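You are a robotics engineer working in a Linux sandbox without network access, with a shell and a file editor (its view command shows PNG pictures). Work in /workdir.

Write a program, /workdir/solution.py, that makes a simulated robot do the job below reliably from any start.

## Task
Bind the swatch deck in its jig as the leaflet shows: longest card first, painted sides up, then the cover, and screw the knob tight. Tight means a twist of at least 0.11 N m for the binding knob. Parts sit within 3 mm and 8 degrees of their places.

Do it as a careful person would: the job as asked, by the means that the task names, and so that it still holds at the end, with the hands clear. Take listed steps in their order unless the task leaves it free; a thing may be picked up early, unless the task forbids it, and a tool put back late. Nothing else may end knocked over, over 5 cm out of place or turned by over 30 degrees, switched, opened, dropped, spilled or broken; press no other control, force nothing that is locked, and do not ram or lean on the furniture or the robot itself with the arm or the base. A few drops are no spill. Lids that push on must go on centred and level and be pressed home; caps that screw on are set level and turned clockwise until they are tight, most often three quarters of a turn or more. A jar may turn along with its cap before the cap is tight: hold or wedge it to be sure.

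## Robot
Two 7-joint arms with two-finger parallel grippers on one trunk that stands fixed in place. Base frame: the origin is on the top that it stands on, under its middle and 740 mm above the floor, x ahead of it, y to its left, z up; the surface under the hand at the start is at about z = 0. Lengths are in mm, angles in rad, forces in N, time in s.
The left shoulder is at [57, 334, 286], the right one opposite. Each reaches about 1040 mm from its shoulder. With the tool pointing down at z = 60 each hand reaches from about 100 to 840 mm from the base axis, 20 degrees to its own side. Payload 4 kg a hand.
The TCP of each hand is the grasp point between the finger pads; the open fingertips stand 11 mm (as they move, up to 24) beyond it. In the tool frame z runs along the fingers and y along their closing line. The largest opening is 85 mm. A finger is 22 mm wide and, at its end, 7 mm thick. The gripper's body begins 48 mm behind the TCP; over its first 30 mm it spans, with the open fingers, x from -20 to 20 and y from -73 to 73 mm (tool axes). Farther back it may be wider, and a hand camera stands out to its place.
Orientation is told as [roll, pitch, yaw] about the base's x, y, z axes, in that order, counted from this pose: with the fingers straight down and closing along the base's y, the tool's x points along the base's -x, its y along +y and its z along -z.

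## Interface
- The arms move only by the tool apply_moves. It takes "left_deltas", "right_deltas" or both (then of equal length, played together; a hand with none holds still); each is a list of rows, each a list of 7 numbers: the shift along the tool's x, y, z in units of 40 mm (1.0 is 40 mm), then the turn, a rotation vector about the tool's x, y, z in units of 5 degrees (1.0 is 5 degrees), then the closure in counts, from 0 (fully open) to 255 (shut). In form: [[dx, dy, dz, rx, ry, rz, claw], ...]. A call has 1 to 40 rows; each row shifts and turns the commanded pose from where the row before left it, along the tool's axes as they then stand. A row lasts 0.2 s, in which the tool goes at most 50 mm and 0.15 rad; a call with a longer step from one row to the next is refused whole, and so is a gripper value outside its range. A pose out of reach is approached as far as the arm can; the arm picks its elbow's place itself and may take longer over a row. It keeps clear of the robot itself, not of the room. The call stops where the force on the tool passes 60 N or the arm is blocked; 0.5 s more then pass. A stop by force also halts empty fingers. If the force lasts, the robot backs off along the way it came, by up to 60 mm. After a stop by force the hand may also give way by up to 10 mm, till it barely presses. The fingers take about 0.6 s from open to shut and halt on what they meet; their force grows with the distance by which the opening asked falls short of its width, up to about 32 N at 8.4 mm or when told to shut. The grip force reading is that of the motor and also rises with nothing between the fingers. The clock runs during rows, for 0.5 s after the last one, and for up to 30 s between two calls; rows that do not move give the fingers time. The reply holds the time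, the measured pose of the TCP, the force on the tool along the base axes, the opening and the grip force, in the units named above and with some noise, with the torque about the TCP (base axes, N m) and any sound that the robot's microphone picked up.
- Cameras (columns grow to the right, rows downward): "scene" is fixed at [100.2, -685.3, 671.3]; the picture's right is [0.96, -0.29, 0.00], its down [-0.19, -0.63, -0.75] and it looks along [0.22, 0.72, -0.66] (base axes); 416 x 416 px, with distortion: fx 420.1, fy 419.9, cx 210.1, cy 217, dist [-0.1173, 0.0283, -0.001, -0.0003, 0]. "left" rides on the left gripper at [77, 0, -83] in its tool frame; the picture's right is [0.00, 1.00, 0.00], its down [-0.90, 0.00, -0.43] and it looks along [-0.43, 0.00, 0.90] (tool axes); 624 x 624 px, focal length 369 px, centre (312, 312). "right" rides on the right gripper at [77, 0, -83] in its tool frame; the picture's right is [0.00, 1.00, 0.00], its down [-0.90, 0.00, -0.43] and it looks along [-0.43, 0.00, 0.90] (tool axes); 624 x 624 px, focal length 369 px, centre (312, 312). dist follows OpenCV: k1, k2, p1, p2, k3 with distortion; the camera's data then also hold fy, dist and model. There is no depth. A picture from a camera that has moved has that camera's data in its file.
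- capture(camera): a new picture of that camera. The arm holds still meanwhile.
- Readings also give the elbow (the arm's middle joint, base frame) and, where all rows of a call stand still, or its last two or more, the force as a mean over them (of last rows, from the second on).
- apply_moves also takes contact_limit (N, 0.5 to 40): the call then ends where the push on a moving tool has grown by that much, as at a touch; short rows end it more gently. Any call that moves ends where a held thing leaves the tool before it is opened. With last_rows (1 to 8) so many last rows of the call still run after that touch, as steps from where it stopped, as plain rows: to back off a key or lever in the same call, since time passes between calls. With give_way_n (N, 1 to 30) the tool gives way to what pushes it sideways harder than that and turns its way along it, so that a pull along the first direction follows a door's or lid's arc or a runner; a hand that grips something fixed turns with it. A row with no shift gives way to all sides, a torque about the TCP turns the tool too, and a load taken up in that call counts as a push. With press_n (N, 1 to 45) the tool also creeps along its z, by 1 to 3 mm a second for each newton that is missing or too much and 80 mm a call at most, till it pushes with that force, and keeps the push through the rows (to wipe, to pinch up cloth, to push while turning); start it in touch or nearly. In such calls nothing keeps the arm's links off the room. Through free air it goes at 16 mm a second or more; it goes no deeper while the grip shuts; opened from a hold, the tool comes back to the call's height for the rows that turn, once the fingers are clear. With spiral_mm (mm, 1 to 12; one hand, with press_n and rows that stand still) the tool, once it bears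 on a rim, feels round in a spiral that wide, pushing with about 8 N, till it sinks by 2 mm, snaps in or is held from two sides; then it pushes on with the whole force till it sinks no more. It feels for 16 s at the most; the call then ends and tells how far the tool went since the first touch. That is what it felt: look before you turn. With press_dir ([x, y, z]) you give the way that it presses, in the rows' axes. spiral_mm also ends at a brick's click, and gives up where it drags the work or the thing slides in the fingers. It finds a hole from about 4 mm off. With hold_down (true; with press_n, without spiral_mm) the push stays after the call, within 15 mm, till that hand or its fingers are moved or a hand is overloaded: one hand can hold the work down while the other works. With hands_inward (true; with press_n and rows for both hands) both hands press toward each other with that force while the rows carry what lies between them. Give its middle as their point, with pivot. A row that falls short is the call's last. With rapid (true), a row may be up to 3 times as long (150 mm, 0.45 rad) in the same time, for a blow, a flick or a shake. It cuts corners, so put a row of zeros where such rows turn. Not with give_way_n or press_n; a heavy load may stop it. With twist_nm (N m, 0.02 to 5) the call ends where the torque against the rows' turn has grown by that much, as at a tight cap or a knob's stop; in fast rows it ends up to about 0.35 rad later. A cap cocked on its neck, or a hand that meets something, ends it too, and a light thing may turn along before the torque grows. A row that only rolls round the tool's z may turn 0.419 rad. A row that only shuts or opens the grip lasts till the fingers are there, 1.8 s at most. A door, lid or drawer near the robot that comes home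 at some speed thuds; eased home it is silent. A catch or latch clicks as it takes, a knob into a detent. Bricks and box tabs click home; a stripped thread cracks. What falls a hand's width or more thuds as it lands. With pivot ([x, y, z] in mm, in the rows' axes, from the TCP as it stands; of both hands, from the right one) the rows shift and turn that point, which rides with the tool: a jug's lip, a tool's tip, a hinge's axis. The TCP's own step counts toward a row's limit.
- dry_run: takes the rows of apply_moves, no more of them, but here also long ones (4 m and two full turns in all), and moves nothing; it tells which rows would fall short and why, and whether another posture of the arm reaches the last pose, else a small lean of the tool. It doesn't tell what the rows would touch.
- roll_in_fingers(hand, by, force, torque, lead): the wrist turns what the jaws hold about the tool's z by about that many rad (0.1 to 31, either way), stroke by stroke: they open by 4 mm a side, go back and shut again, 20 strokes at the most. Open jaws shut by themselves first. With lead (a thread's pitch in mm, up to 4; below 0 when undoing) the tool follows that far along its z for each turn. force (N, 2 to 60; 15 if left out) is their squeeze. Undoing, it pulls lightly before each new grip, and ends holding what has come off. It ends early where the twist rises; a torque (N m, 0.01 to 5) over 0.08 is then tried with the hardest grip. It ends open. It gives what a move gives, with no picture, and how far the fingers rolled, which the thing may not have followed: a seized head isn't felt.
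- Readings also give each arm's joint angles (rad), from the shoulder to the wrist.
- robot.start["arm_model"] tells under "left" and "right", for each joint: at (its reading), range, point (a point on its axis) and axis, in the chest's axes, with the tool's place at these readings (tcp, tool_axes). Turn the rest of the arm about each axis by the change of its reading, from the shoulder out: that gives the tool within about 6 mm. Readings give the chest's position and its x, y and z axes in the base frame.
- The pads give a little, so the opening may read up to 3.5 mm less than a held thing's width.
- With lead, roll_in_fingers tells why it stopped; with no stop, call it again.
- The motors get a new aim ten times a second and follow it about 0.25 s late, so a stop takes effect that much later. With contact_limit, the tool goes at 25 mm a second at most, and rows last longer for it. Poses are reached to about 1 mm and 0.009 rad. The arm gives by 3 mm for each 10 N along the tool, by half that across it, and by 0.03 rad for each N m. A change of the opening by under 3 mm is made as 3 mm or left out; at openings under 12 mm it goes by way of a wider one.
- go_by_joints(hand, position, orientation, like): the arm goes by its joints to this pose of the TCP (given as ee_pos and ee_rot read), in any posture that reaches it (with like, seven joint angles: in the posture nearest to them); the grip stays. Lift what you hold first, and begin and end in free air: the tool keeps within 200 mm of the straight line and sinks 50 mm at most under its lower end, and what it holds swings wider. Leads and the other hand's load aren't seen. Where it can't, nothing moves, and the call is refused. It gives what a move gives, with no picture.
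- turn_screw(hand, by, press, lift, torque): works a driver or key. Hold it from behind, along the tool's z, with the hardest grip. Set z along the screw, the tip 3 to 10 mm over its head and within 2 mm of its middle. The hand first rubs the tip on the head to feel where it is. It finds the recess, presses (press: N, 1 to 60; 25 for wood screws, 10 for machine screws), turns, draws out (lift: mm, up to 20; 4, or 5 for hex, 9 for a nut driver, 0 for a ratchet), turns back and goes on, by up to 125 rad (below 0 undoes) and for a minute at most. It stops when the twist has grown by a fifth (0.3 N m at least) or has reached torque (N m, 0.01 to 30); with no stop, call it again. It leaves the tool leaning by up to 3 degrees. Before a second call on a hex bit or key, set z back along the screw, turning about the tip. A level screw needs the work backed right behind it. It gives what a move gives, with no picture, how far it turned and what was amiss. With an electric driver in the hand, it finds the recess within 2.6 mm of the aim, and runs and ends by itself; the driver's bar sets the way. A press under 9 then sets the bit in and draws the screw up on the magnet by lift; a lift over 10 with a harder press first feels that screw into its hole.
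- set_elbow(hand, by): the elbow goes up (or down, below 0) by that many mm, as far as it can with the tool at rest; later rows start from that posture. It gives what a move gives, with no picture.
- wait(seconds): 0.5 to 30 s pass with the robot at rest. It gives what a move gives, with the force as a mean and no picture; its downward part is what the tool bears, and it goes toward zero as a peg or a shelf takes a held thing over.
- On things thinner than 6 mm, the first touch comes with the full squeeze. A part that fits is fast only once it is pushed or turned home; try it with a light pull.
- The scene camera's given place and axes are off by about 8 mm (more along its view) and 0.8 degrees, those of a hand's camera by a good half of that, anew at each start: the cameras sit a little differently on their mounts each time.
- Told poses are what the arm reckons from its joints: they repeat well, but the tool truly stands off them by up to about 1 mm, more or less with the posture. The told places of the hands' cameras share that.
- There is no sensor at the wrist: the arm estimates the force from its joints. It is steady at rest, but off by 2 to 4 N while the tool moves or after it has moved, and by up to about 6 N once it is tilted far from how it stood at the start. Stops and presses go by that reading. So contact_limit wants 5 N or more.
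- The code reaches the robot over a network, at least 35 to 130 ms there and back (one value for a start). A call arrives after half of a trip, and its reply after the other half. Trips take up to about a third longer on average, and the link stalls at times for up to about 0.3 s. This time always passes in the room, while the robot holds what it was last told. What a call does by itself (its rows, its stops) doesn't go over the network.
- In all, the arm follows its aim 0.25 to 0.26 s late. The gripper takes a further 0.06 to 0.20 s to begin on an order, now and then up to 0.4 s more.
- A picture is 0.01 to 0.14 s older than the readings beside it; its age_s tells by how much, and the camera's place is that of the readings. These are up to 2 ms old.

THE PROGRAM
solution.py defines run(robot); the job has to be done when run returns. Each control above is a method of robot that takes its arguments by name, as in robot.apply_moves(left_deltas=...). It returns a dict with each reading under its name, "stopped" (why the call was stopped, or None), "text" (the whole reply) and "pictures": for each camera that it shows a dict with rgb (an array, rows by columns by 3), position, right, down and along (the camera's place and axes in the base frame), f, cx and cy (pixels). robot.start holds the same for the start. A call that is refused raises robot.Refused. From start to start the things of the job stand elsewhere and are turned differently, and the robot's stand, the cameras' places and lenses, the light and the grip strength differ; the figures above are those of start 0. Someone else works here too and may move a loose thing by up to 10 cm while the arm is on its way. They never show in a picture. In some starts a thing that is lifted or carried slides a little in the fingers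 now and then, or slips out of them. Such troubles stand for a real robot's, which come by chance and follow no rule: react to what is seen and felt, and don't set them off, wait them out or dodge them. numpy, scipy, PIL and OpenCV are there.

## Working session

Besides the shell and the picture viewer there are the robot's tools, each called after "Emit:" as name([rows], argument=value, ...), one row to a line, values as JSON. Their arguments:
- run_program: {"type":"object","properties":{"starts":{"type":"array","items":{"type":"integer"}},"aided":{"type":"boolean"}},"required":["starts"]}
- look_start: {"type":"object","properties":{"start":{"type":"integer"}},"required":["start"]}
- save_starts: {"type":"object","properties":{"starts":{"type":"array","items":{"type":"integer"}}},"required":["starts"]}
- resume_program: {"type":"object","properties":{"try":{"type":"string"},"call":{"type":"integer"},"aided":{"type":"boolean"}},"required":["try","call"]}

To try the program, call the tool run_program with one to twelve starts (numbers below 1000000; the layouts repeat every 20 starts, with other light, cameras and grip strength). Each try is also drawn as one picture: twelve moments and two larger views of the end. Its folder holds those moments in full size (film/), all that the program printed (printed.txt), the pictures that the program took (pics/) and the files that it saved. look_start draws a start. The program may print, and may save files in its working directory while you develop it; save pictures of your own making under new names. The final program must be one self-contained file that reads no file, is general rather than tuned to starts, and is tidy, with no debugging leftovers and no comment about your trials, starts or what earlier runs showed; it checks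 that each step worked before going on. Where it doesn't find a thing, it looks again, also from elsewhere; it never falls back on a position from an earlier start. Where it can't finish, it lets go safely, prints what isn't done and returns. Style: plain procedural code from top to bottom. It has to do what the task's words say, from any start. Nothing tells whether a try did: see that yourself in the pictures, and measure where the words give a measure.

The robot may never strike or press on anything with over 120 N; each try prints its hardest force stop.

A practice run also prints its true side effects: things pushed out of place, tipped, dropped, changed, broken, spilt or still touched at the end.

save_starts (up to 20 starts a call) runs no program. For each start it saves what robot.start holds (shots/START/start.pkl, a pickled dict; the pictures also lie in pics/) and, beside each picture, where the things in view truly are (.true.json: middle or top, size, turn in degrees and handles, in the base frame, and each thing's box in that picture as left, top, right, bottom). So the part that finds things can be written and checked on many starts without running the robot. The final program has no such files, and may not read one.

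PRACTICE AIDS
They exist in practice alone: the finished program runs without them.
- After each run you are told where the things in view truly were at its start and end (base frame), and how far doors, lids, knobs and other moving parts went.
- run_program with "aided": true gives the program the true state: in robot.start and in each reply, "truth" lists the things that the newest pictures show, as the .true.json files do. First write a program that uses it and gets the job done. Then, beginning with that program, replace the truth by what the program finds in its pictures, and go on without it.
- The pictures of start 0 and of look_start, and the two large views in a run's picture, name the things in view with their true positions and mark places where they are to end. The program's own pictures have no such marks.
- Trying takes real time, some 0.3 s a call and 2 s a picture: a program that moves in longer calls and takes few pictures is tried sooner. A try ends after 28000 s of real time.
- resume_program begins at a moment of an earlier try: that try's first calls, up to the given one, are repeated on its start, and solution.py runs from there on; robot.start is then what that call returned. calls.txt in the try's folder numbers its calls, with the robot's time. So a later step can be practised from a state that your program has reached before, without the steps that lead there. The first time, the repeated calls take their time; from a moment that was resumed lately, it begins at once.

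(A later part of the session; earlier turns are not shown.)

```bash
cd /workdir && wc -l main.py && sed -n 1,420p main.py
```

```text
867 main.py
"""Bind the swatch deck with the right hand: cards from long to short, the cover, then the knob.

Lengths are in mm and angles in rad. A pose is a 4 x 4 matrix in the base frame. The frame of a
flat part has its origin in the middle of the hole on the printed face, x toward the head end and
z out of that face. The jig's frame has its origin under the post at z = 0, with the same x.
"""
import cv2
import numpy as np
from scipy import ndimage
from scipy.optimize import least_squares
from scipy.spatial.transform import Rotation

# The kit.
WIDTH = 36.0
HOLE_FROM_HEAD = 12.0
HOLE_RADIUS = 3.1
CARDS = [dict(name=f"{n} mm card", length=n, thick=2.0, tone="white") for n in range(170, 73, -8)]
COVER = dict(name="cover", length=64, thick=3.0, tone="navy")
BACK = dict(name="deck back", length=178, thick=3.0, tone="navy")
BOARD_Z, RISER_Z, BACK_Z, SHOULDER_Z, POST_Z = 6.0, 14.0, 21.0, 49.4, 56.0
POST_RADIUS = 2.5
LEAFLET_X = 90.0
KNOB_WIDTH, KNOB_HEIGHT, GROOVE_RADIUS, THREAD_PITCH = 22.0, 17.0, 8.62, 0.8
TIGHT_NM = 0.18

# The robot.
FINGERS_DOWN = np.diag([-1.0, 1.0, -1.0, 1.0])
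CAMERA_IN_TOOL = np.array([[0, -0.9, -0.43, 77], [1, 0, 0, 0], [0, -0.43, 0.9, -83], [0, 0, 0, 1]])
CAMERA_LEAN = 0.44
TIP = 23.0
KNOB_GRASP = np.array([[-1, 0, 0, 0], [0, 1, 0, 0], [0, 0, -1, TIP - 12], [0, 0, 0, 1]])
HALF_FINGER = 11.0
TRAVEL_Z = 95.0
MIDDLE_YAW = -1.45
WORK_POSTURE = [0.0, 0.33, -0.66, 1.45, 0.2, 1.43, 2.49]


class NotDone(Exception):
    """A step could not be finished."""


# DEV-BEGIN
import pickle, time
DEV = dict(log=None, pics=[], truth={})
np.set_printoptions(precision=2, suppress=True, linewidth=250)


def note(*a):
    if DEV["log"] is None:
        DEV["log"] = open("log.txt", "w")
    print(*a, file=DEV["log"], flush=True)


def mark(hand, bench, tag):
    note("=====", tag, "t", hand["reading"]["time"])
    DEV["tag"] = tag
    DEV.setdefault("states", {})[tag] = pickle.dumps((hand["mount"], bench, hand["reading"]["time"]))
    pickle.dump(DEV["states"], open("states.pkl", "wb"))


def fmt(T):
    return f"{T[:3, 3]} rpy {Rotation.from_matrix(T[:3, :3]).as_euler('xyz', degrees=True)}"


def truth(part):
    for t in DEV["truth"].values():
        if "size" in t and t["size"][1] == (part["length"] if part else 22):
            return f"TRUE {t['centre']} yaw {t.get('yaw')} tilt {t.get('tilt')} z {t.get('foot_top_z')}"
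    return ""
# DEV-END


# Poses

def nudges(steps):
    """Poses from rows of shift and rotation vector."""
    steps = np.asarray(steps, float)
    poses = np.tile(np.eye(4), steps.shape[:-1] + (1, 1))
    poses[..., :3, :3] = Rotation.from_rotvec(steps[..., 3:]).as_matrix()
    poses[..., :3, 3] = steps[..., :3]
    return poses


def shift(x=0.0, y=0.0, z=0.0):
    return nudges([x, y, z, 0, 0, 0])


def turn(yaw=0.0, lean=0.0):
    return nudges([0, 0, 0, 0, 0, yaw]) @ nudges([0, 0, 0, 0, lean, 0])


def carry(poses, points):
    return points @ np.swapaxes(poses[..., :3, :3], -1, -2) + poses[..., None, :3, 3]


def yaw_of(pose, near=0.0):
    """The heading of a pose, from its y axis, within half a turn of a given one."""
    return (np.arctan2(-pose[0, 1], pose[1, 1]) - near + np.pi) % (2 * np.pi) + near - np.pi


def tilt_of(pose):
    return np.arccos(np.clip(pose[2, 2], -1, 1))


def apart(a, b):
    return np.linalg.norm(a[:2, 3] - b[:2, 3])


def grid(*axes):
    return np.stack(np.meshgrid(*axes, indexing="ij"), axis=-1).reshape(-1, len(axes))


# Pictures

def make_view(picture, mount):
    """A picture with its camera's corrected pose, and the tones in which the parts stand out."""
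    told = shift(*picture["position"])
    axes = np.column_stack([picture[key] for key in ("right", "down", "along")])
    told[:3, :3] = Rotation.from_matrix(axes).as_matrix()
    rgb = cv2.GaussianBlur(np.asarray(picture["rgb"], np.float32), (0, 0), 0.6)
    red, blue = rgb[..., 0], rgb[..., 2]
    lines = 1 - (red + 10) / (cv2.morphologyEx(red, cv2.MORPH_CLOSE, ring(0, 3)) + 10)
    return dict(told=told, pose=told @ mount, f=picture["f"],
                centre=np.array([picture["cx"], picture["cy"]]) - 0.5,
                rgb=rgb, white=rgb.min(axis=2), grey=rgb.mean(axis=2), lines=lines,
                navy=200 * (blue - red) / (blue + red + 20))


def project(view, points):
    local = (points - view["pose"][:3, 3]) @ view["pose"][:3, :3]
    return view["centre"] + view["f"] * local[..., :2] / np.maximum(local[..., 2:], 1)


def on_plane(view, pixel, z):
    ray = view["pose"][:3, :3] @ np.append((pixel - view["centre"]) / view["f"], 1)
    eye = view["pose"][:3, 3]
    return eye + ray * (z - eye[2]) / ray[2]


def sample(view, tone, points):
    """The picture's values at a table of points in space."""
    pixels = project(view, points).astype(np.float32)
    return cv2.remap(view[tone], pixels, None, cv2.INTER_LINEAR, borderMode=cv2.BORDER_REPLICATE)


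def top_view(view, tone, z, reach=300):
    """The plane at height z at one pixel a millimetre, its points, and which of them are in view."""
    x, y = np.mgrid[-reach:reach, -reach:reach]
    points = on_plane(view, view["centre"] - [0, 60], z) + np.stack([x, y, 0 * x], axis=-1)
    seen = (np.abs(project(view, points) - view["centre"]) < view["centre"] - 2).all(axis=-1)
    return sample(view, tone, points), points, seen


def ring(inner, outer):
    n = int(outer)
    radius = np.hypot(*np.mgrid[-n:n + 1, -n:n + 1])
    return ((radius >= inner) & (radius <= outer)).astype(np.uint8)


def spokes(count):
    angles = np.linspace(0, 2 * np.pi, count, endpoint=False)
    return np.column_stack([np.cos(angles), np.sin(angles), 0 * angles])


def peaks(score, points, least, count):
    """The points at the highest local peaks of a score."""
    top = (score == cv2.dilate(score, ring(0, 8))) & (score > least)
    return points[top][np.argsort(-score[top])][:count]


def fit_disc(view, tone, centre, radius, reach):
    """Centre and radius of a level disc (a dark one, or in "rgb" any), and the share of its rim seen."""
    ways = spokes(48)
    terms = np.column_stack([ways[:, :2], np.ones(len(ways))])
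    radii = radius + np.linspace(-reach, reach, 61)
    for _ in range(3):
        profiles = sample(view, tone, centre + ways[:, None] * radii[:, None])
        slopes = ndimage.gaussian_filter1d(profiles, 3, axis=1, order=1, mode="nearest")
        rim = radii[(np.linalg.norm(slopes, axis=2) if tone == "rgb" else slopes).argmax(axis=1)]
        weights = np.ones(len(rim))
        for _ in range(8):
            answer = np.linalg.lstsq(terms * weights[:, None], rim * weights, rcond=None)[0]
            weights = 1 / np.hypot(1, (terms @ answer - rim) / (0.05 * radius))
        centre = centre + [answer[0], answer[1], 0]
    return centre, answer[2], np.mean(weights > 0.5)


def find_holes(view, tone, z):
    flat, points, seen = top_view(view, tone, z)
    depth = cv2.erode(cv2.blur(flat, (3, 3)), ring(5.5, 7)) - cv2.blur(flat, (3, 3))
    discs = [fit_disc(view, tone, point, HOLE_RADIUS, 2.0) for point in peaks(depth * seen, points, 15, 30)]
    return [centre for centre, radius, share in discs if share > 0.5 and 2.0 < radius < 3.8]


def fit_mount(views):
    """How the camera sits off its told pose: the cards' holes must agree between all views."""
    z = RISER_Z + 1.5
    sightings = [(view, project(view, hole)) for view in views for hole in find_holes(view, "white", z)]
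    if len(sightings) < 15:
        return None

    def spots(step):
        mount = nudges(step)
        return np.array([on_plane(dict(view, pose=view["told"] @ mount), pixel, z)[:2] for view, pixel in sightings])

    def scatter(step):
        found = spots(step)
        return np.concatenate([(found - mean @ found).ravel(), step / [50, 50, 50, 0.1, 0.1, 0.1]])

    step = np.zeros(6)
    for gap in (25, 4, 1.5):
        found = spots(step)
        same = np.linalg.norm(found[:, None] - found, axis=-1) < gap
        mean = same / same.sum(axis=1, keepdims=True)
        step = least_squares(scatter, step, x_scale=[1, 1, 1, 0.003, 0.003, 0.003], loss="soft_l1", f_scale=0.3).x
    note("mount", step[:3], step[3:] * 1000, "rms", scatter(step)[:-6].std().round(2), "n", np.sum(same.sum(axis=1) > 2))  # DEV
    return nudges(step) if np.sum(same.sum(axis=1) > 2) >= 15 else None


def outline(part):
    """Points round a part's face (two sides, head, tail, hole) and their outward normals."""
    tail = HOLE_FROM_HEAD - part["length"]
    along, across = np.linspace(tail + 2, HOLE_FROM_HEAD - 2, 30), np.linspace(2 - WIDTH / 2, WIDTH / 2 - 2, 16)
    rows = np.array([(x, side * WIDTH / 2, 0, 0, side, 0) for side in (-1, 1) for x in along]
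                    + [(x, y, 0, np.sign(x), 0, 0) for x in (HOLE_FROM_HEAD, tail) for y in across]
                    + [(*HOLE_RADIUS * way, *-way) for way in spokes(12)])
    return rows[:, :3], rows[:, 3:]


def contrasts(view, part, poses):
    """How clearly each of the outline's five stretches shows at each pose, from -1 to 1."""
    points, normals = outline(part)
    inside = sample(view, part["tone"], carry(poses, points - 0.8 * normals))
    outside = sample(view, part["tone"], carry(poses, points + 1.5 * normals))
    stretches = np.split(np.tanh((inside - outside) / 20), [30, 60, 76, 92], axis=1)
    return np.column_stack([stretch.mean(axis=1) for stretch in stretches])


def best_pose(view, part, poses):
    stretches = contrasts(view, part, poses)
    scores = 0.6 * stretches.mean(axis=1) + 0.4 * stretches[:, :4].min(axis=1)
    return poses[scores.argmax()], scores.max()


def search_pose(view, part, pose, spread):
    """The best match near a pose, by trials about the part's middle that close in round by round."""
    random = np.random.default_rng(0)
    middle = shift(HOLE_FROM_HEAD - part["length"] / 2)
    for shrink in (1.0, 0.6, 0.3, 0.15):
        steps = np.vstack([np.zeros(6), random.normal(size=(1500, 6)) * spread * shrink])
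        pose, score = best_pose(view, part, pose @ middle @ nudges(steps) @ np.linalg.inv(middle))
    return pose, score


def rim_pixels(view, part, pose, reach):
    """For each outline point, the pixel of the first clear edge going outward, and whether there is one."""
    points, normals = outline(part)
    offsets = np.arange(-reach - 0.6, reach + 0.65, 0.1)
    probes = points[:, None] + normals[:, None] * offsets[:, None]
    on_hole = np.linalg.norm(points, axis=1, keepdims=True) < 2 * HOLE_RADIUS
    smear = (np.cross([0, 0, 1], normals) * np.where(on_hole, 0.2, 0.8))[:, None]
    tone = "white" if part["tone"] == "white" else "grey"
    profiles = np.mean([sample(view, tone, carry(pose, probes + k * smear)) for k in (-1, 0, 1)], axis=0)
    slopes = -10 * ndimage.gaussian_filter1d(profiles, 2, axis=1, order=1)[:, 6:-6]
    if part["tone"] == "navy":
        # A dark part is darker than what lies behind it, but lighter than its own side wall.
        sight = carry(np.linalg.inv(pose), view["pose"][None, :3, 3]) - points
        slopes[np.sum(sight * normals, axis=1) < 0.25 * sight[:, 2]] *= -1
    inner = slopes[:, 1:-1]
    clear = inner > np.maximum(8, 0.4 * slopes.max(axis=1, keepdims=True))
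    edges = clear & (inner > slopes[:, :-2]) & (inner >= slopes[:, 2:])
    rim = points + normals * offsets[7 + edges.argmax(axis=1), None]
    return project(view, carry(pose, rim)), edges.any(axis=1)


def fit_outline(view, part, pose, spread, pads_at=np.inf):
    """The pose that fits the edges best, and the share of them that agree. The pads hide some."""
    points, normals = outline(part)
    shown = (np.abs(points[:, 0] - pads_at) > HALF_FINGER + 2) | (normals[:, 1] == 0)

    def misfit(step):
        gaps = np.sum((project(view, carry(pose @ nudges(step), points)) - pixels) * across, axis=1)
        return np.concatenate([gaps[found & shown], 0.5 * step / spread])

    step = np.zeros(6)
    for reach in (2.6, 1.5, 1.0):
        now = pose @ nudges(step)
        pixels, found = rim_pixels(view, part, now, reach)
        along = project(view, carry(now, points + np.cross([0, 0, 1], normals))) - project(view, carry(now, points))
        across = along[:, ::-1] * [1, -1] / np.linalg.norm(along, axis=1, keepdims=True)
        step = least_squares(misfit, step, x_scale=spread, loss="cauchy", f_scale=0.6).x
    return pose @ nudges(step), np.sum(np.abs(misfit(step)[:-6]) < 0.8) / shown.sum()


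def find_flat_parts(view, parts):
    """Poses of those parts that lie level on risers, told apart by their length."""
    found = {}
    for tone, thick in {(part["tone"], part["thick"]) for part in parts}:
        for hole in find_holes(view, tone, RISER_Z + thick):
            poses = shift(*hole) @ nudges(grid([0], [0], [0], [0], [0], np.radians(np.arange(0, 360, 1.5))))
            rough = poses[contrasts(view, dict(COVER, tone=tone), poses)[:, :3].mean(axis=1).argmax()]
            near = [-0.6, 0, 0.6]
            poses = rough @ nudges(grid(near, near, [0], [0], [0], np.radians(np.arange(-2.4, 2.5, 0.4))))
            fits = {part["name"]: best_pose(view, part, poses) for part in parts if part["tone"] == tone}
            name = max(fits, key=lambda key: fits[key][1])
            if fits[name][1] > 0.75:
                found[name] = fits[name][0]
    return found


def find_back(view):
    """The pose of the empty deck back: a navy strip of its size, with the post near one end."""
    flat, points, seen = top_view(view, "navy", BACK_Z)
    for level in (10, 0, 20, -10, 30):
        labels, count = ndimage.label(ndimage.binary_opening((flat > level) & seen, iterations=2))
        for label in np.flatnonzero(np.bincount(labels.ravel())[1:] > 4000) + 1:
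            middle, size, angle = cv2.minAreaRect(points[labels == label][:, :2].astype(np.float32))
            if abs(max(size) - BACK["length"]) < 14 and abs(min(size) - WIDTH) < 7:
                yaw = np.radians(angle + 90 * (size[0] < size[1]))
                ends = [shift(*middle, BACK_Z) @ turn(yaw + half) @ shift(max(size) / 2 - HOLE_FROM_HEAD)
                        for half in (0, np.pi)]
                return min(ends, key=lambda end: sample(view, "navy", end[:3, 3] + 2 * spokes(8)[None]).min())
    return None


def find_grooves(view, z):
    """Likely places of the round groove in the knob's top, if that lies level near this height."""
    flat, points, seen = top_view(view, "lines", z)
    flat = np.tanh(cv2.dilate(flat, np.ones((2, 2))) / 0.15)
    round_it = [np.roll(flat, np.round(GROOVE_RADIUS * way[:2]).astype(int), axis=(0, 1)) for way in spokes(24)]
    score = np.sort(round_it, axis=0)[2:12].mean(axis=0) - cv2.blur(flat, (9, 9))
    return peaks(score * seen, points, 0.12, 30)


def fit_groove(view, pose, spread):
    """The pose of the knob's top that fits its groove best, and the share of the groove that agrees."""
    ways = spokes(60)

    def misfit(step):
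        gaps = np.sum((project(view, carry(pose @ nudges(step), GROOVE_RADIUS * ways)) - pixels) * across, axis=1)
        return np.concatenate([gaps[found], 0.5 * step / spread])

    step = np.zeros(6)
    for reach in (2.0, 1.2, 0.8):
        probes = carry(pose @ nudges(step), ways[:, None] * np.linspace(-reach, reach, 41)[:, None] + GROOVE_RADIUS * ways[:, None])
        profiles = ndimage.gaussian_filter1d(sample(view, "lines", probes), 2, axis=1)
        pixels = project(view, probes[np.arange(len(ways)), profiles.argmax(axis=1)])
        found = profiles.max(axis=1) > 0.06
        across = project(view, probes[:, -1]) - project(view, probes[:, 0])
        across /= np.linalg.norm(across, axis=1, keepdims=True)
        step = least_squares(misfit, step, x_scale=spread, loss="cauchy", f_scale=0.4).x
    return pose @ nudges(step), np.sum(np.abs(misfit(step)[:-6]) < 0.5) / len(ways)


def find_knob_top(view, z, play, wanted):
    """The pose of the knob's top near this height at a wanted spot, tilted by about `play`, or None."""
    for spot in filter(wanted, find_grooves(view, z)):
        pose, share = fit_groove(view, shift(*spot), np.array([3, 3, 3, play, play, 0.01]))
        marks = sample(view, "lines", carry(pose, spokes(16)[:, None] * np.linspace(1, 6.5, 4)[:, None])).mean()
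        note("groove", fmt(pose), "share %.2f marks %.3f" % (share, marks), truth(None))  # DEV
        if share > 0.45 and marks < 0.025 and abs(pose[2, 3] - z) < 10:
            return pose
    return None


# The hand

def tool_pose(reading, side="right"):
    pose = shift(*reading[side + "_ee_pos"])
    pose[:3, :3] = Rotation.from_euler("xyz", reading[side + "_ee_rot"]).as_matrix()
    return pose @ FINGERS_DOWN


def rows_through(start, poses, claw, step):
    rows = []
    for end in poses:
        spin = Rotation.from_matrix(start[:3, :3].T @ end[:3, :3]).as_rotvec()
        way = start[:3, :3].T @ (end[:3, 3] - start[:3, 3])
        count = int(np.ceil(max(np.linalg.norm(way) / step, np.linalg.norm(spin) / 0.13, 1)))
        for i in range(count):
            part_way = Rotation.from_rotvec(-spin * i / count).apply(way) / count
            rows.append([*map(float, part_way / 40), *map(float, np.degrees(spin) / count / 5), claw])
        start = end
    return rows


def move(hand, *poses, step=40, **limits):
    """Goes through the poses and tells whether the tool got to the last one."""
    rows = rows_through(hand["aim"], poses, hand["claw"], step)
    for first in range(0, len(rows), 40):
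        hand["reading"] = hand["robot"].apply_moves(right_deltas=rows[first:first + 40], **limits)
        if hand["reading"]["stopped"]:
            break
    tool = tool_pose(hand["reading"])
    error = np.linalg.inv(poses[-1]) @ tool
    error = np.concatenate([error[:3, 3], Rotation.from_matrix(error[:3, :3]).as_rotvec()])
    there = not hand["reading"]["stopped"] and np.linalg.norm(error[:3]) < 4 and np.linalg.norm(error[3:]) < 0.04
    # Rows count from the commanded pose, which no reading tells: follow it, corrected a little each time.
    hand["aim"] = poses[-1] @ nudges(0.2 * error) if there else tool
    if not there: note("   MOVE", fmt(poses[-1] @ FINGERS_DOWN), "err", error[:3], error[3:] * 1000, hand["reading"]["right_wrist_force"], hand["reading"]["stopped"])  # DEV
    return there


def lower(hand, pose, step=3):
    """Goes straight down to a pose, and stops at a touch."""
    return move(hand, pose, step=step, contact_limit=8)


def route(hand, pose):
    """The way to a pose: up to travelling height, across with the wrist turning within its range, down."""
    start, end = (shift(z=max(0, TRAVEL_Z - p[2, 3])) @ p for p in (hand["aim"], pose))
    swing = yaw_of(end, MIDDLE_YAW) - yaw_of(start, MIDDLE_YAW + hand["reading"]["right_joint angles"][6])
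    way = [start]
    if abs(swing) > 2:
        way.append(shift(*(start[:3, 3] + end[:3, 3]) / 2) @ turn(swing / 2) @ shift(*-start[:3, 3]) @ start)
    return way + [end, pose]


def reachable(hand, *poses):
    rows = rows_through(hand["aim"], poses, hand["claw"], 150)
```

```bash
cd /workdir && sed -n 420,1000p main.py
```

```text
    rows = rows_through(hand["aim"], poses, hand["claw"], 150)
    return len(rows) <= 40 and "fall short" not in hand["robot"].dry_run(right_deltas=rows)["text"]


def travel(hand, pose):
    return move(hand, *route(hand, pose))


def rise(hand):
    return move(hand, shift(z=max(0, TRAVEL_Z - hand["aim"][2, 3])) @ hand["aim"])


def claw_for(opening):
    return 255 * (1 - opening / 85)


def set_fingers(hand, opening):
    hand["claw"] = claw_for(opening)
    hand["reading"] = hand["robot"].apply_moves(right_deltas=[[0, 0, 0, 0, 0, 0, hand["claw"]]])


def holds(hand, width):
    return abs(hand["reading"]["right_gripper_width"] - width) < 3


def look(hand):
    hand["reading"] = hand["robot"].wait(seconds=0.5)
    reply = hand["robot"].capture(camera="right")  # DEV
    DEV["truth"].update({t["name"]: t for t in reply.get("truth", [])})  # DEV
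    DEV["pics"].append(dict(cam="right", tag=DEV.get("tag"), pic={k: v for k, v in reply["pictures"]["right"].items() if k != "rgb"}, mount=hand["mount"], tool=tool_pose(hand["reading"]), truth=dict(DEV["truth"])))  # DEV
    pickle.dump(DEV["pics"], open("log.pkl", "wb")); note("  pic", len(DEV["pics"]) - 1, "t", hand["reading"]["time"])  # DEV
    return make_view(reply["pictures"]["right"], hand["mount"])  # DEV
    return make_view(hand["robot"].capture(camera="right")["pictures"]["right"], hand["mount"])


def look_from(hand, eye, lean=CAMERA_LEAN):
    """A picture with the camera at this pose's place; at the usual lean it looks straight down."""
    camera = (CAMERA_IN_TOOL @ hand["mount"])[:3, 3]
    travel(hand, eye @ turn(lean=lean) @ FINGERS_DOWN @ shift(*-camera))
    return look(hand)


# Getting ready

def make_room(robot):
    """Parks the left hand, and brings the right arm into a posture that reaches the whole board."""
    parked = shift(400, 450, 320) @ FINGERS_DOWN
    robot.apply_moves(left_deltas=rows_through(tool_pose(robot.start, "left"), [parked], 0, 40))
    reading = robot.go_by_joints(hand="right", position=[374, -40, 272], orientation=[0, CAMERA_LEAN, 0],
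                                 like=WORK_POSTURE)
    return dict(robot=robot, reading=reading, aim=tool_pose(reading), claw=0, mount=np.eye(4))


def survey(hand):
    """Finds the jig, calibrates the camera on the cards, and gives the bench: the jig and where the parts lie."""
    for x, y in ((340, -40), (340, 80), (340, -180), (280, -40)):
        overview = look_from(hand, shift(x, y, 380))
        back = find_back(overview)
        if back is not None:
            break
    else:
        raise NotDone("the deck back was not found, so nothing is bound")
    jig = shift(z=-BACK_Z) @ back
    views = [look_from(hand, jig @ shift(10, y, 306)) for y in (-150, 110)]
    for x in (-50, -20, -80):
        for yaw in (0, -np.pi / 2, -np.pi):
            travel(hand, jig @ shift(x, 0, 166) @ turn(yaw) @ FINGERS_DOWN)
            views.append(look(hand))
        mount = fit_mount(views)
        if mount is not None:
            break
    else:
        raise NotDone("too few cards were seen to calibrate the camera, so nothing is bound")
    hand["mount"] = mount
    for view in [overview] + views:
        view["pose"] = view["told"] @ mount
    back = find_back(overview)
    if back is not None:
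        jig = shift(z=-BACK_Z) @ back
    note("jig rough", fmt(jig))  # DEV
    back, score = search_pose(views[-3], BACK, jig @ shift(z=BACK_Z), np.array([2, 2, 0, 0, 0, 0.015]))
    note("jig fine", fmt(back), score, truth(BACK))  # DEV
    jig = shift(z=-BACK_Z) @ back
    places = {}
    for view in [overview] + views[:2]:
        places.update(find_flat_parts(view, CARDS + [COVER]))
    note("jig", fmt(jig), "found", len(places))  # DEV
    return dict(jig=jig, places=places, risers=dict(places), top=BACK_Z, top_part=BACK)


def measure_post(hand, bench):
    """Sets the jig's origin on the post, as seen from straight above with the tool upright."""
    for height in (100, 100, 120, 90):
        view = look_from(hand, bench["jig"] @ shift(z=POST_Z + height), lean=0)
        guess = (bench["jig"] @ shift(z=POST_Z - 1))[:3, 3]
        centre, radius, share = fit_disc(view, bench["top_part"]["tone"], guess, POST_RADIUS + 0.5, 2.4)
        note("post", centre, "r %.2f share %.2f" % (radius, share), "eye", view["pose"][:3, 3])  # DEV
        if share > 0.6 and 1.9 < radius < 3.4:
            bench["jig"][:2, 3] = centre[:2]
            if apart(view["pose"], bench["jig"]) < 2.5:
                return
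    raise NotDone("the post was not found")


# Cards and cover

def grip_distance(part, lean=0.0):
    """How far behind the hole the pads go: at the middle, but clear of the jig's pins."""
    return max(part["length"] / 2 - HOLE_FROM_HEAD, 38 + 6 * np.tan(lean))


def grasp_on(part, lean):
    """The tool's pose in the part's frame for a grip by the long edges, the tips just below the part."""
    depth = (7 if part is COVER else 8) - HALF_FINGER * np.sin(lean)
    return shift(-grip_distance(part, lean), 0, -depth) @ turn(lean=lean) @ FINGERS_DOWN @ shift(z=-TIP)


def plan_grasp(hand, part, place):
    for lean in np.radians([0, 8, 14, 20, 28]):
        grasp = place @ grasp_on(part, lean)
        if reachable(hand, *route(hand, grasp)):
            return grasp_on(part, lean)
    raise NotDone(f"the {part['name']} is out of reach")


def see_lying(view, part, place):
    """The exact pose of a part that is expected to lie level near this place, or None."""
    rough, score = search_pose(view, part, place, np.array([1.5, 1.5, 0, 0, 0, 0.02]))
    pose, share = fit_outline(view, part, rough, np.array([2, 2, 0.05, 0.001, 0.001, 0.03]))
    note("lying", fmt(pose), "score %.2f share %.2f" % (score, share), truth(part))  # DEV
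    return pose if score > 0.6 and share > 0.5 else None


def see_held(hand, part, held):
    """The pose of the held part in the tool's frame, or None if it isn't there."""
    view = look(hand)
    if not holds(hand, WIDTH):
        note("NOT HELD", hand["reading"]["right_gripper_width"], truth(part))  # DEV
        return None
    tool = tool_pose(hand["reading"])
    pads_at = (np.linalg.inv(held) @ shift(z=TIP - 7))[0, 3]
    best, best_share = None, 0.5
    for slack in (0.2, 1, 3):
        rough, score = search_pose(view, part, tool @ held, np.array([1.5 * slack, 0.6, 2.5 * slack, 0.02, 0.06 * slack, 0.005]))
        pose, share = fit_outline(view, part, rough, np.array([2, 2, 2, 0.05, 0.05, 0.03]), pads_at)
        note("held", slack, fmt(pose), "change", fmt(np.linalg.inv(tool @ held) @ pose), "score %.2f share %.2f" % (score, share), truth(part))  # DEV
        if score > 0.6 and share > best_share:
            best, best_share = np.linalg.inv(tool) @ pose, share
            if share > 0.65:
                break
    return best


def look_for(hand, bench, part):
    """Looks over the board from several sides until the part is seen."""
    for x, y in ((10, -150), (10, 110), (-70, 0), (-70, -250), (-70, 200)):
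        view = look_from(hand, bench["jig"] @ shift(x, y, 306))
        found = find_flat_parts(view, CARDS + [COVER])
        if part["name"] in found:
            return found[part["name"]]
    raise NotDone(f"the {part['name']} was not found")


def pick_part(hand, bench, part):
    """Takes a part by its long edges; gives its pose in the tool's frame, or None."""
    place = bench["places"].pop(part["name"], None)
    if place is None:
        place = look_for(hand, bench, part)
    grasp = plan_grasp(hand, part, place)
    hand["claw"] = claw_for(50)
    travel(hand, shift(z=60) @ place @ grasp)
    place = see_lying(look(hand), part, place)
    if place is None or not move(hand, shift(z=50) @ place @ grasp, shift(z=18) @ place @ grasp):
        return None
    lower(hand, place @ grasp, step=4)
    held = np.linalg.inv(tool_pose(hand["reading"])) @ place
    if held[2, 3] < np.linalg.inv(grasp)[2, 3] + 3:
        set_fingers(hand, 0)
        note("grip", hand["reading"]["right_gripper_width"], hand["reading"]["right_grasp_force"], "lean", np.degrees(tilt_of(grasp @ FINGERS_DOWN)).round())  # DEV
        if holds(hand, WIDTH):
            rise(hand)
            return held
        set_fingers(hand, 50)
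    rise(hand)
    return None


def over_post(bench, part, held, z):
    """The tool's pose that has the held part level on the post's axis, its underside at z."""
    return bench["jig"] @ shift(z=z + part["thick"]) @ np.linalg.inv(held)


def overhang(part, held):
    """How far the fingertips reach below the underside of the held part."""
    corners = np.array([(x, y, TIP) for x in (-HALF_FINGER, HALF_FINGER) for y in (-WIDTH / 2, WIDTH / 2)])
    return -carry(np.linalg.inv(held), corners)[:, 2].min() - part["thick"]


def thread_part(hand, bench, part, held):
    """Lowers the held part over the post and lets it go. If it stays in the hand, gives its pose there."""
    for _ in range(3):
        travel(hand, over_post(bench, part, held, POST_Z + 16))
        seen = see_held(hand, part, held)
        if seen is None:
            return held if holds(hand, WIDTH) else None
        held = seen
        if not -0.15 < np.arcsin(held[0, 2]) < 0.55:
            return held
        lowest = bench["top"] + max(overhang(part, held) + 0.3, 1)
        if not move(hand, over_post(bench, part, held, POST_Z + 12), over_post(bench, part, held, POST_Z + 4)):
            continue
        lower(hand, over_post(bench, part, held, max(POST_Z - 5, lowest)), step=2)
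        seen = see_held(hand, part, held)
        if seen is None:
            return held if holds(hand, WIDTH) else None
        held = seen
        hole = tool_pose(hand["reading"]) @ held
        note("hole - post", (np.linalg.inv(bench["jig"]) @ hole)[:3, 3], "force", hand["reading"]["right_wrist_force"], "lowest %.1f" % lowest)  # DEV
        if hole[2, 3] - part["thick"] < POST_Z - 1.5 and apart(hole, bench["jig"]) < 2:
            for _ in range(2):
                rest = (hand["aim"] @ held)[2, 3] - part["thick"] - bench["top"] - max(overhang(part, held) + 0.3, 1)
                if rest < 1 or lower(hand, shift(z=-rest) @ hand["aim"], step=4):
                    break
            set_fingers(hand, 42)
            return None
        note("MISS")  # DEV
    return held


def put_back(hand, bench, part, held):
    """Lays the held part on its riser again, for a fresh grip."""
    note("PUT BACK")  # DEV
    place = bench["risers"].get(part["name"], next(iter(bench["risers"].values())))
    rest = place @ shift(z=max(0.5, overhang(part, held) + BOARD_Z + 1 - RISER_Z)) @ np.linalg.inv(held)
    if travel(hand, shift(z=20) @ rest):
        lower(hand, rest)
    set_fingers(hand, 50)
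    rise(hand)
    bench["places"][part["name"]] = place


def rests_at(hand, bench, part):
    """The height at which the part sits on the post: on the stack, or on the post's shoulder. Else None."""
    near = np.linspace(-1.2, 1.2, 5)
    play = nudges(grid(near, near, [0], [0], [0], np.radians(np.arange(-4, 4.1, 0.4))))
    hand["claw"] = claw_for(50)
    for back, height in ((0, 60), (-20, 90)):
        travel(hand, bench["jig"] @ shift(back, 0, bench["top"] + height) @ grasp_on(part, 0))
        view = look(hand)
        scores = {}
        for z in (bench["top"], SHOULDER_Z):
            slope = np.arcsin((z - bench["top"]) / (part["length"] - HOLE_FROM_HEAD))
            scores[z] = best_pose(view, part, bench["jig"] @ shift(z=z + part["thick"]) @ play @ turn(lean=-slope))[1]
        note("stacked", scores, truth(part))  # DEV
        if max(scores.values()) > 0.68:
            return max(scores, key=scores.get)
    return None


def press_down(hand, bench, part):
    """Works a part off the post's shoulder and down onto the stack, with the shut fingertips."""
    note("PRESS")  # DEV
    shoulder = bench["jig"] @ shift(-18, 0, SHOULDER_Z + part["thick"] + TIP) @ FINGERS_DOWN
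    hand["claw"] = claw_for(0)
    if travel(hand, shift(z=10) @ shoulder) and move(hand, shift(z=2) @ shoulder):
        reading = hand["robot"].apply_moves(right_deltas=[[0, 0, 0, 0, 0, 0, hand["claw"]]] * 3, press_n=8, spiral_mm=2)
        hand.update(reading=reading, aim=tool_pose(reading))
        note("pressed", fmt(hand["aim"]), reading["stopped"], reading["text"][:600])  # DEV
    rise(hand)


def lies_on_stack(hand, bench, part):
    """Whether the part is on the post and, pushed down if need be, flat on the stack."""
    for _ in range(4):
        height = rests_at(hand, bench, part)
        if height is None:
            return False
        if height == bench["top"]:
            bench.update(top=bench["top"] + part["thick"], top_part=part)
            return True
        press_down(hand, bench, part)
    return False


def stack_part(hand, bench, part):
    mark(hand, bench, part["name"])  # DEV
    for _ in range(6):
        held = pick_part(hand, bench, part)
        if held is None:
            continue
        held = thread_part(hand, bench, part, held)
        if held is not None:
            put_back(hand, bench, part, held)
            measure_post(hand, bench)
            continue
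        set_fingers(hand, 42)
        rise(hand)
        if lies_on_stack(hand, bench, part):
            return
    raise NotDone(f"the {part['name']} is not on the post")


def square_deck(hand, bench):
    """Lines all the cards up with the jig by closing the fingers on the sides of the stack."""
    note("===== square"); DEV["tag"] = "square"  # DEV
    squeeze = bench["jig"] @ shift(-44, 0, BACK_Z - 1.5 + TIP) @ FINGERS_DOWN
    hand["claw"] = claw_for(54)
    if travel(hand, shift(z=40) @ squeeze) and lower(hand, squeeze, step=5):
        set_fingers(hand, WIDTH - 4)
        note("squeeze", hand["reading"]["right_gripper_width"], hand["reading"]["right_grasp_force"], hand["reading"]["right_wrist_force"])  # DEV
        set_fingers(hand, 50)
    rise(hand)


# The knob

def on_open_board(view, bench, spot):
    """Whether a spot lies short of the leaflet, and the line of sight to it misses the deck."""
    sight = np.array([on_plane(view, project(view, spot), z) for z in (spot[2], POST_Z)])
    x, y, _ = carry(np.linalg.inv(bench["jig"]), sight).T
    return x[0] < LEAFLET_X and not np.any((np.abs(x + 78) < 100) & (np.abs(y) < 27))


def find_knob(hand, bench):
    hand["claw"] = 0
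    for x, y, z in ((0, 0, 230), (10, -80, 200), (10, 80, 200), (-90, -60, 230), (-90, 60, 230), (-50, -220, 230),
                    (-50, 200, 230)):
        view = look_from(hand, bench["jig"] @ shift(x, y, z))
        place = find_knob_top(view, BOARD_Z + KNOB_HEIGHT, 0.002, lambda spot: on_open_board(view, bench, spot))
        if place is not None:
            return place
    raise NotDone("the knob was not found")


def see_knob(hand, place, play=0.002):
    """The pose of the knob's top, if a new picture shows it near this place."""
    return find_knob_top(look(hand), place[2, 3], play, lambda spot: apart(shift(*spot), place) < 10)


def clearance(bench, tool, opening):
    """The least gap between the open fingers at this pose and the jig or a riser."""
    points = carry(tool, np.array([(x * half, side * (opening / 2 + y * thick), TIP - up)
                                   for up, half, thick in ((0, 11, 7), (12, 11, 9), (25, 11, 13), (40, 14, 25))
                                   for x in (-1, -0.5, 0, 0.5, 1) for y in (0, 0.5, 1) for side in (-1, 1)]))
    boxes = [(bench["jig"], -30, 20, 26, BACK_Z), (bench["jig"], -175, 13, 20, bench["top"]),
             (bench["jig"], -23, -17, 24, POST_Z)]
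    boxes += [(bench["risers"][part["name"]], HOLE_FROM_HEAD - part["length"], HOLE_FROM_HEAD, 8, RISER_Z)
              for part in CARDS + [COVER] if part["name"] in bench["risers"]]
    gaps = []
    for pose, rear, front, half, top in boxes:
        x, y, _ = carry(np.linalg.inv(pose), points).T
        gaps.append(np.max([rear - x, x - front, np.abs(y) - half, points[:, 2] - top], axis=0).min())
    return min(gaps)


def pick_knob(hand, bench, place):
    """Takes the knob by its knurl from above; tells whether it is in the hand."""
    yaws = np.radians([0, -15, 15, -30, 30, -45, 45, -60, 60, -75, -90, -105])
    yaw = max(yaws, key=lambda yaw: min(clearance(bench, shift(*place[:3, 3]) @ turn(yaw) @ KNOB_GRASP, 34), 5))
    hand["claw"] = claw_for(60)
    travel(hand, shift(*place[:3, 3]) @ shift(z=60) @ turn(yaw) @ KNOB_GRASP)
    place = see_knob(hand, place)
    if place is None:
        return False
    grasp = shift(*place[:3, 3]) @ turn(yaw) @ KNOB_GRASP
    note("knob grasp", fmt(grasp @ FINGERS_DOWN), "clearance", clearance(bench, grasp, 34))  # DEV
    set_fingers(hand, 34)
    if move(hand, shift(z=50) @ grasp):
        lower(hand, grasp, step=5)
        if hand["aim"][2, 3] < grasp[2, 3] + 3:
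            set_fingers(hand, 0)
            note("grip", hand["reading"]["right_gripper_width"])  # DEV
            if not holds(hand, KNOB_WIDTH):
                set_fingers(hand, 34)
    rise(hand)
    return holds(hand, KNOB_WIDTH)


def roll(hand, turns):
    """Rolls the knob in the fingers; gives the turns made and whether the twist rose to tight."""
    reading = hand["robot"].roll_in_fingers(hand="right", by=2 * np.pi * turns, force=25, torque=TIGHT_NM,
                                            lead=THREAD_PITCH * np.sign(turns))
    hand.update(reading=reading, aim=tool_pose(reading), claw=claw_for(reading["right_gripper_width"]))
    note("roll", reading["fingers rolled"], reading["strokes"], reading["stopped"], fmt(hand["aim"] @ FINGERS_DOWN), reading["right_wrist_force"], reading["right_gripper_width"])  # DEV
    return abs(reading["fingers rolled"]) / (2 * np.pi), "torque asked for" in (reading["stopped"] or "")


def seat_knob(hand, bench):
    """Sets the held knob on the post, if it sits straight and centred in the fingers."""
    seat = bench["jig"] @ shift(z=POST_Z + KNOB_HEIGHT)
    travel(hand, shift(z=14) @ seat @ KNOB_GRASP)
    top = see_knob(hand, shift(z=14) @ seat, play=0.1)
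    if top is None:
        return False
    held = np.linalg.inv(tool_pose(hand["reading"])) @ top
    note("knob held", fmt(KNOB_GRASP @ held))  # DEV
    if abs(held[0, 3]) > 2.2 or tilt_of(top) > 0.1:
        return False
    seat = seat @ KNOB_GRASP @ shift(-held[0, 3] / 2, 0, KNOB_GRASP[2, 3] - held[2, 3])
    move(hand, shift(z=6) @ seat)
    touched = not move(hand, shift(z=-7) @ seat, step=1.5, contact_limit=6)
    note("seat", hand["aim"][2, 3] - seat[2, 3], touched)  # DEV
    return touched and holds(hand, KNOB_WIDTH)


def screw_knob(hand, bench):
    """Turns the knob until it is tight; tells whether it is."""
    turned, tight = 0, False
    for _ in range(6):
        made, tight = roll(hand, 2)
        turned += made
        if tight:
            break
    return tight and turned > 3 and roll(hand, 0.5)[1]


def fit_knob(hand, bench):
    mark(hand, bench, "knob")  # DEV
    home = bench["jig"] @ shift(z=bench["top"] + KNOB_HEIGHT)
    for _ in range(4):
        place = find_knob(hand, bench)
        if pick_knob(hand, bench, place) and seat_knob(hand, bench):
            tight = screw_knob(hand, bench)
            set_fingers(hand, 60)
            move(hand, shift(z=40) @ hand["aim"])
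            travel(hand, shift(z=50) @ home @ KNOB_GRASP)
            top = see_knob(hand, home)
            if tight and top is not None and abs(top[2, 3] - home[2, 3]) < 2:
                return
    raise NotDone("the knob is not screwed tight")


def run(robot):
    hand = make_room(robot)
    try:
        bench = survey(hand)
        measure_post(hand, bench)
        for part in CARDS + [COVER]:
            stack_part(hand, bench, part)
        square_deck(hand, bench)
        measure_post(hand, bench)
        fit_knob(hand, bench)
        square_deck(hand, bench)
        look_from(hand, bench["jig"] @ shift(-40, 0, 220))  # DEV
        print("The deck is bound and the knob is tight.")
    except (NotDone, robot.Refused) as trouble:
        print("Not done:", trouble)
    move(hand, shift(z=max(0, 200 - hand["aim"][2, 3])) @ hand["aim"])
```

```bash
cd /workdir; cat build.py; cat mktest.py; cat rep.py; cat data.py; ls
```

```text
import sys,re
s=open('main.py').read()
if sys.argv[1]=='final':
    s=re.sub(r'(?s)# DEV-BEGIN.*?# DEV-END\n+','',s)
    s=''.join(l for l in s.splitlines(True) if not l.rstrip().endswith('# DEV'))
compile(s,'solution.py','exec'); open('solution.py','w').write(s); print(len(s.splitlines()),'lines')
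"""mktest.py RUN TAG snippetfile : solution.py = main.py + snippet, with hand/bench as they were at TAG; prints call number"""
import sys,pickle,base64,os,re,numpy as np
run,tag,snip=sys.argv[1:4]
import main as M
if os.path.exists(f'runs/{run}/states.pkl'):
    blob=pickle.load(open(f'runs/{run}/states.pkl','rb'))[tag]
else:
    S=[s for s in pickle.load(open('stacked.pkl','rb')) if s[0].endswith(run) and s[1]['tag']==tag][0]
    blob=pickle.dumps((S[1]['mount'],dict(jig=S[2],places={},risers={},top=21+2*S[3],top_part=M.CARDS[0]),0))
t=pickle.loads(blob)[2]
calls=[l.split() for l in open(f'runs/{run}/calls.txt') if l[0].isdigit()]
print('call',[c[0] for c in calls if float(c[1])<=t+0.06][-1:] )
s=open('main.py').read()+f'''

import base64
def run(robot):
    mount, bench, _ = pickle.loads(base64.b64decode({base64.b64encode(blob)!r}))
    reading = robot.wait(seconds=0.5)
    hand = dict(robot=robot, reading=reading, aim=tool_pose(reading), claw=claw_for(reading["right_gripper_width"]), mount=mount)
    PARTS = CARDS + [COVER]
    part = ([p for p in PARTS if p["name"] == {tag!r}] + [None])[0]
'''+''.join('    '+l for l in open(snip))
compile(s,'s','exec'); open('solution.py','w').write(s)
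import sys,glob,re
for r in sorted(glob.glob('runs/%s_start*'%sys.argv[1])):
    tag='';out=[]
    for l in open(r+'/log.txt'):
        if l.startswith('====='): tag=l[6:].strip()[:6]
        elif 'left the tool' in l: out.append(tag+':SLIP'+re.search(r'\[.*?\]',l).group(0))
        elif 'blocked' in l: out.append(tag+':BLOCKED')
        elif 'MOVE' in l and l.rstrip().endswith('None'): out.append(tag+':short')
        elif re.match('MISS|PUT|PRESS|NOT|LOST|SHOVE|UNDO',l): out.append(tag+':'+l.split()[0])
        elif l.startswith('held'):
            c=[float(x) for x in re.findall(r'-?\d+\.\d*',l.split('change')[1])[:6]]
            if abs(c[2])>1.5 or abs(c[4])>2 or abs(c[0])>2: out.append(tag+':slide(x%.1f z%.1f p%.0f)'%(c[0],c[2],c[4]))
    print(r[5:],open(r+'/printed.txt').read().strip()[-60:],'|',' '.join(out))
import pickle,glob,numpy as np
from PIL import Image
def dataset(d):
    L=pickle.load(open(d+'/log.pkl','rb'))
    fs=[f for f in sorted(glob.glob(d+'/pics/*_right.png')) if not f.endswith('000_right.png')]
    L=[l for l in L if l['cam']=='right']
    assert len(fs)>=len(L),(len(fs),len(L))
    for l,f in zip(L,fs): l['file']=f
    return L
def pic(l):
    p=dict(l['pic']); p['rgb']=np.array(Image.open(l['file']).convert('RGB')); return p
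RUNS=sorted(glob.glob('runs/011_start*'))
aided1.py
all_left.png
all_right.png
all_scene.png
build.py
data.py
drops.pkl
lib0.py
lib1.py
m.png
m2.png
main.py
main_v1.py
main_v2.py
main_v3.py
mktest.py
mont.py
mounts.pkl
pics
rep.py
runs
shots
slides.py
snip.py
solution.py
stacked.pkl
start0
summ.py
t1.py
t2.py
t3.py
t4.py
t5.py
t6.py
t7.py
vis0.py
vision.py
```

```bash
cd /workdir && python3 build.py final
```

```text
804 lines
```

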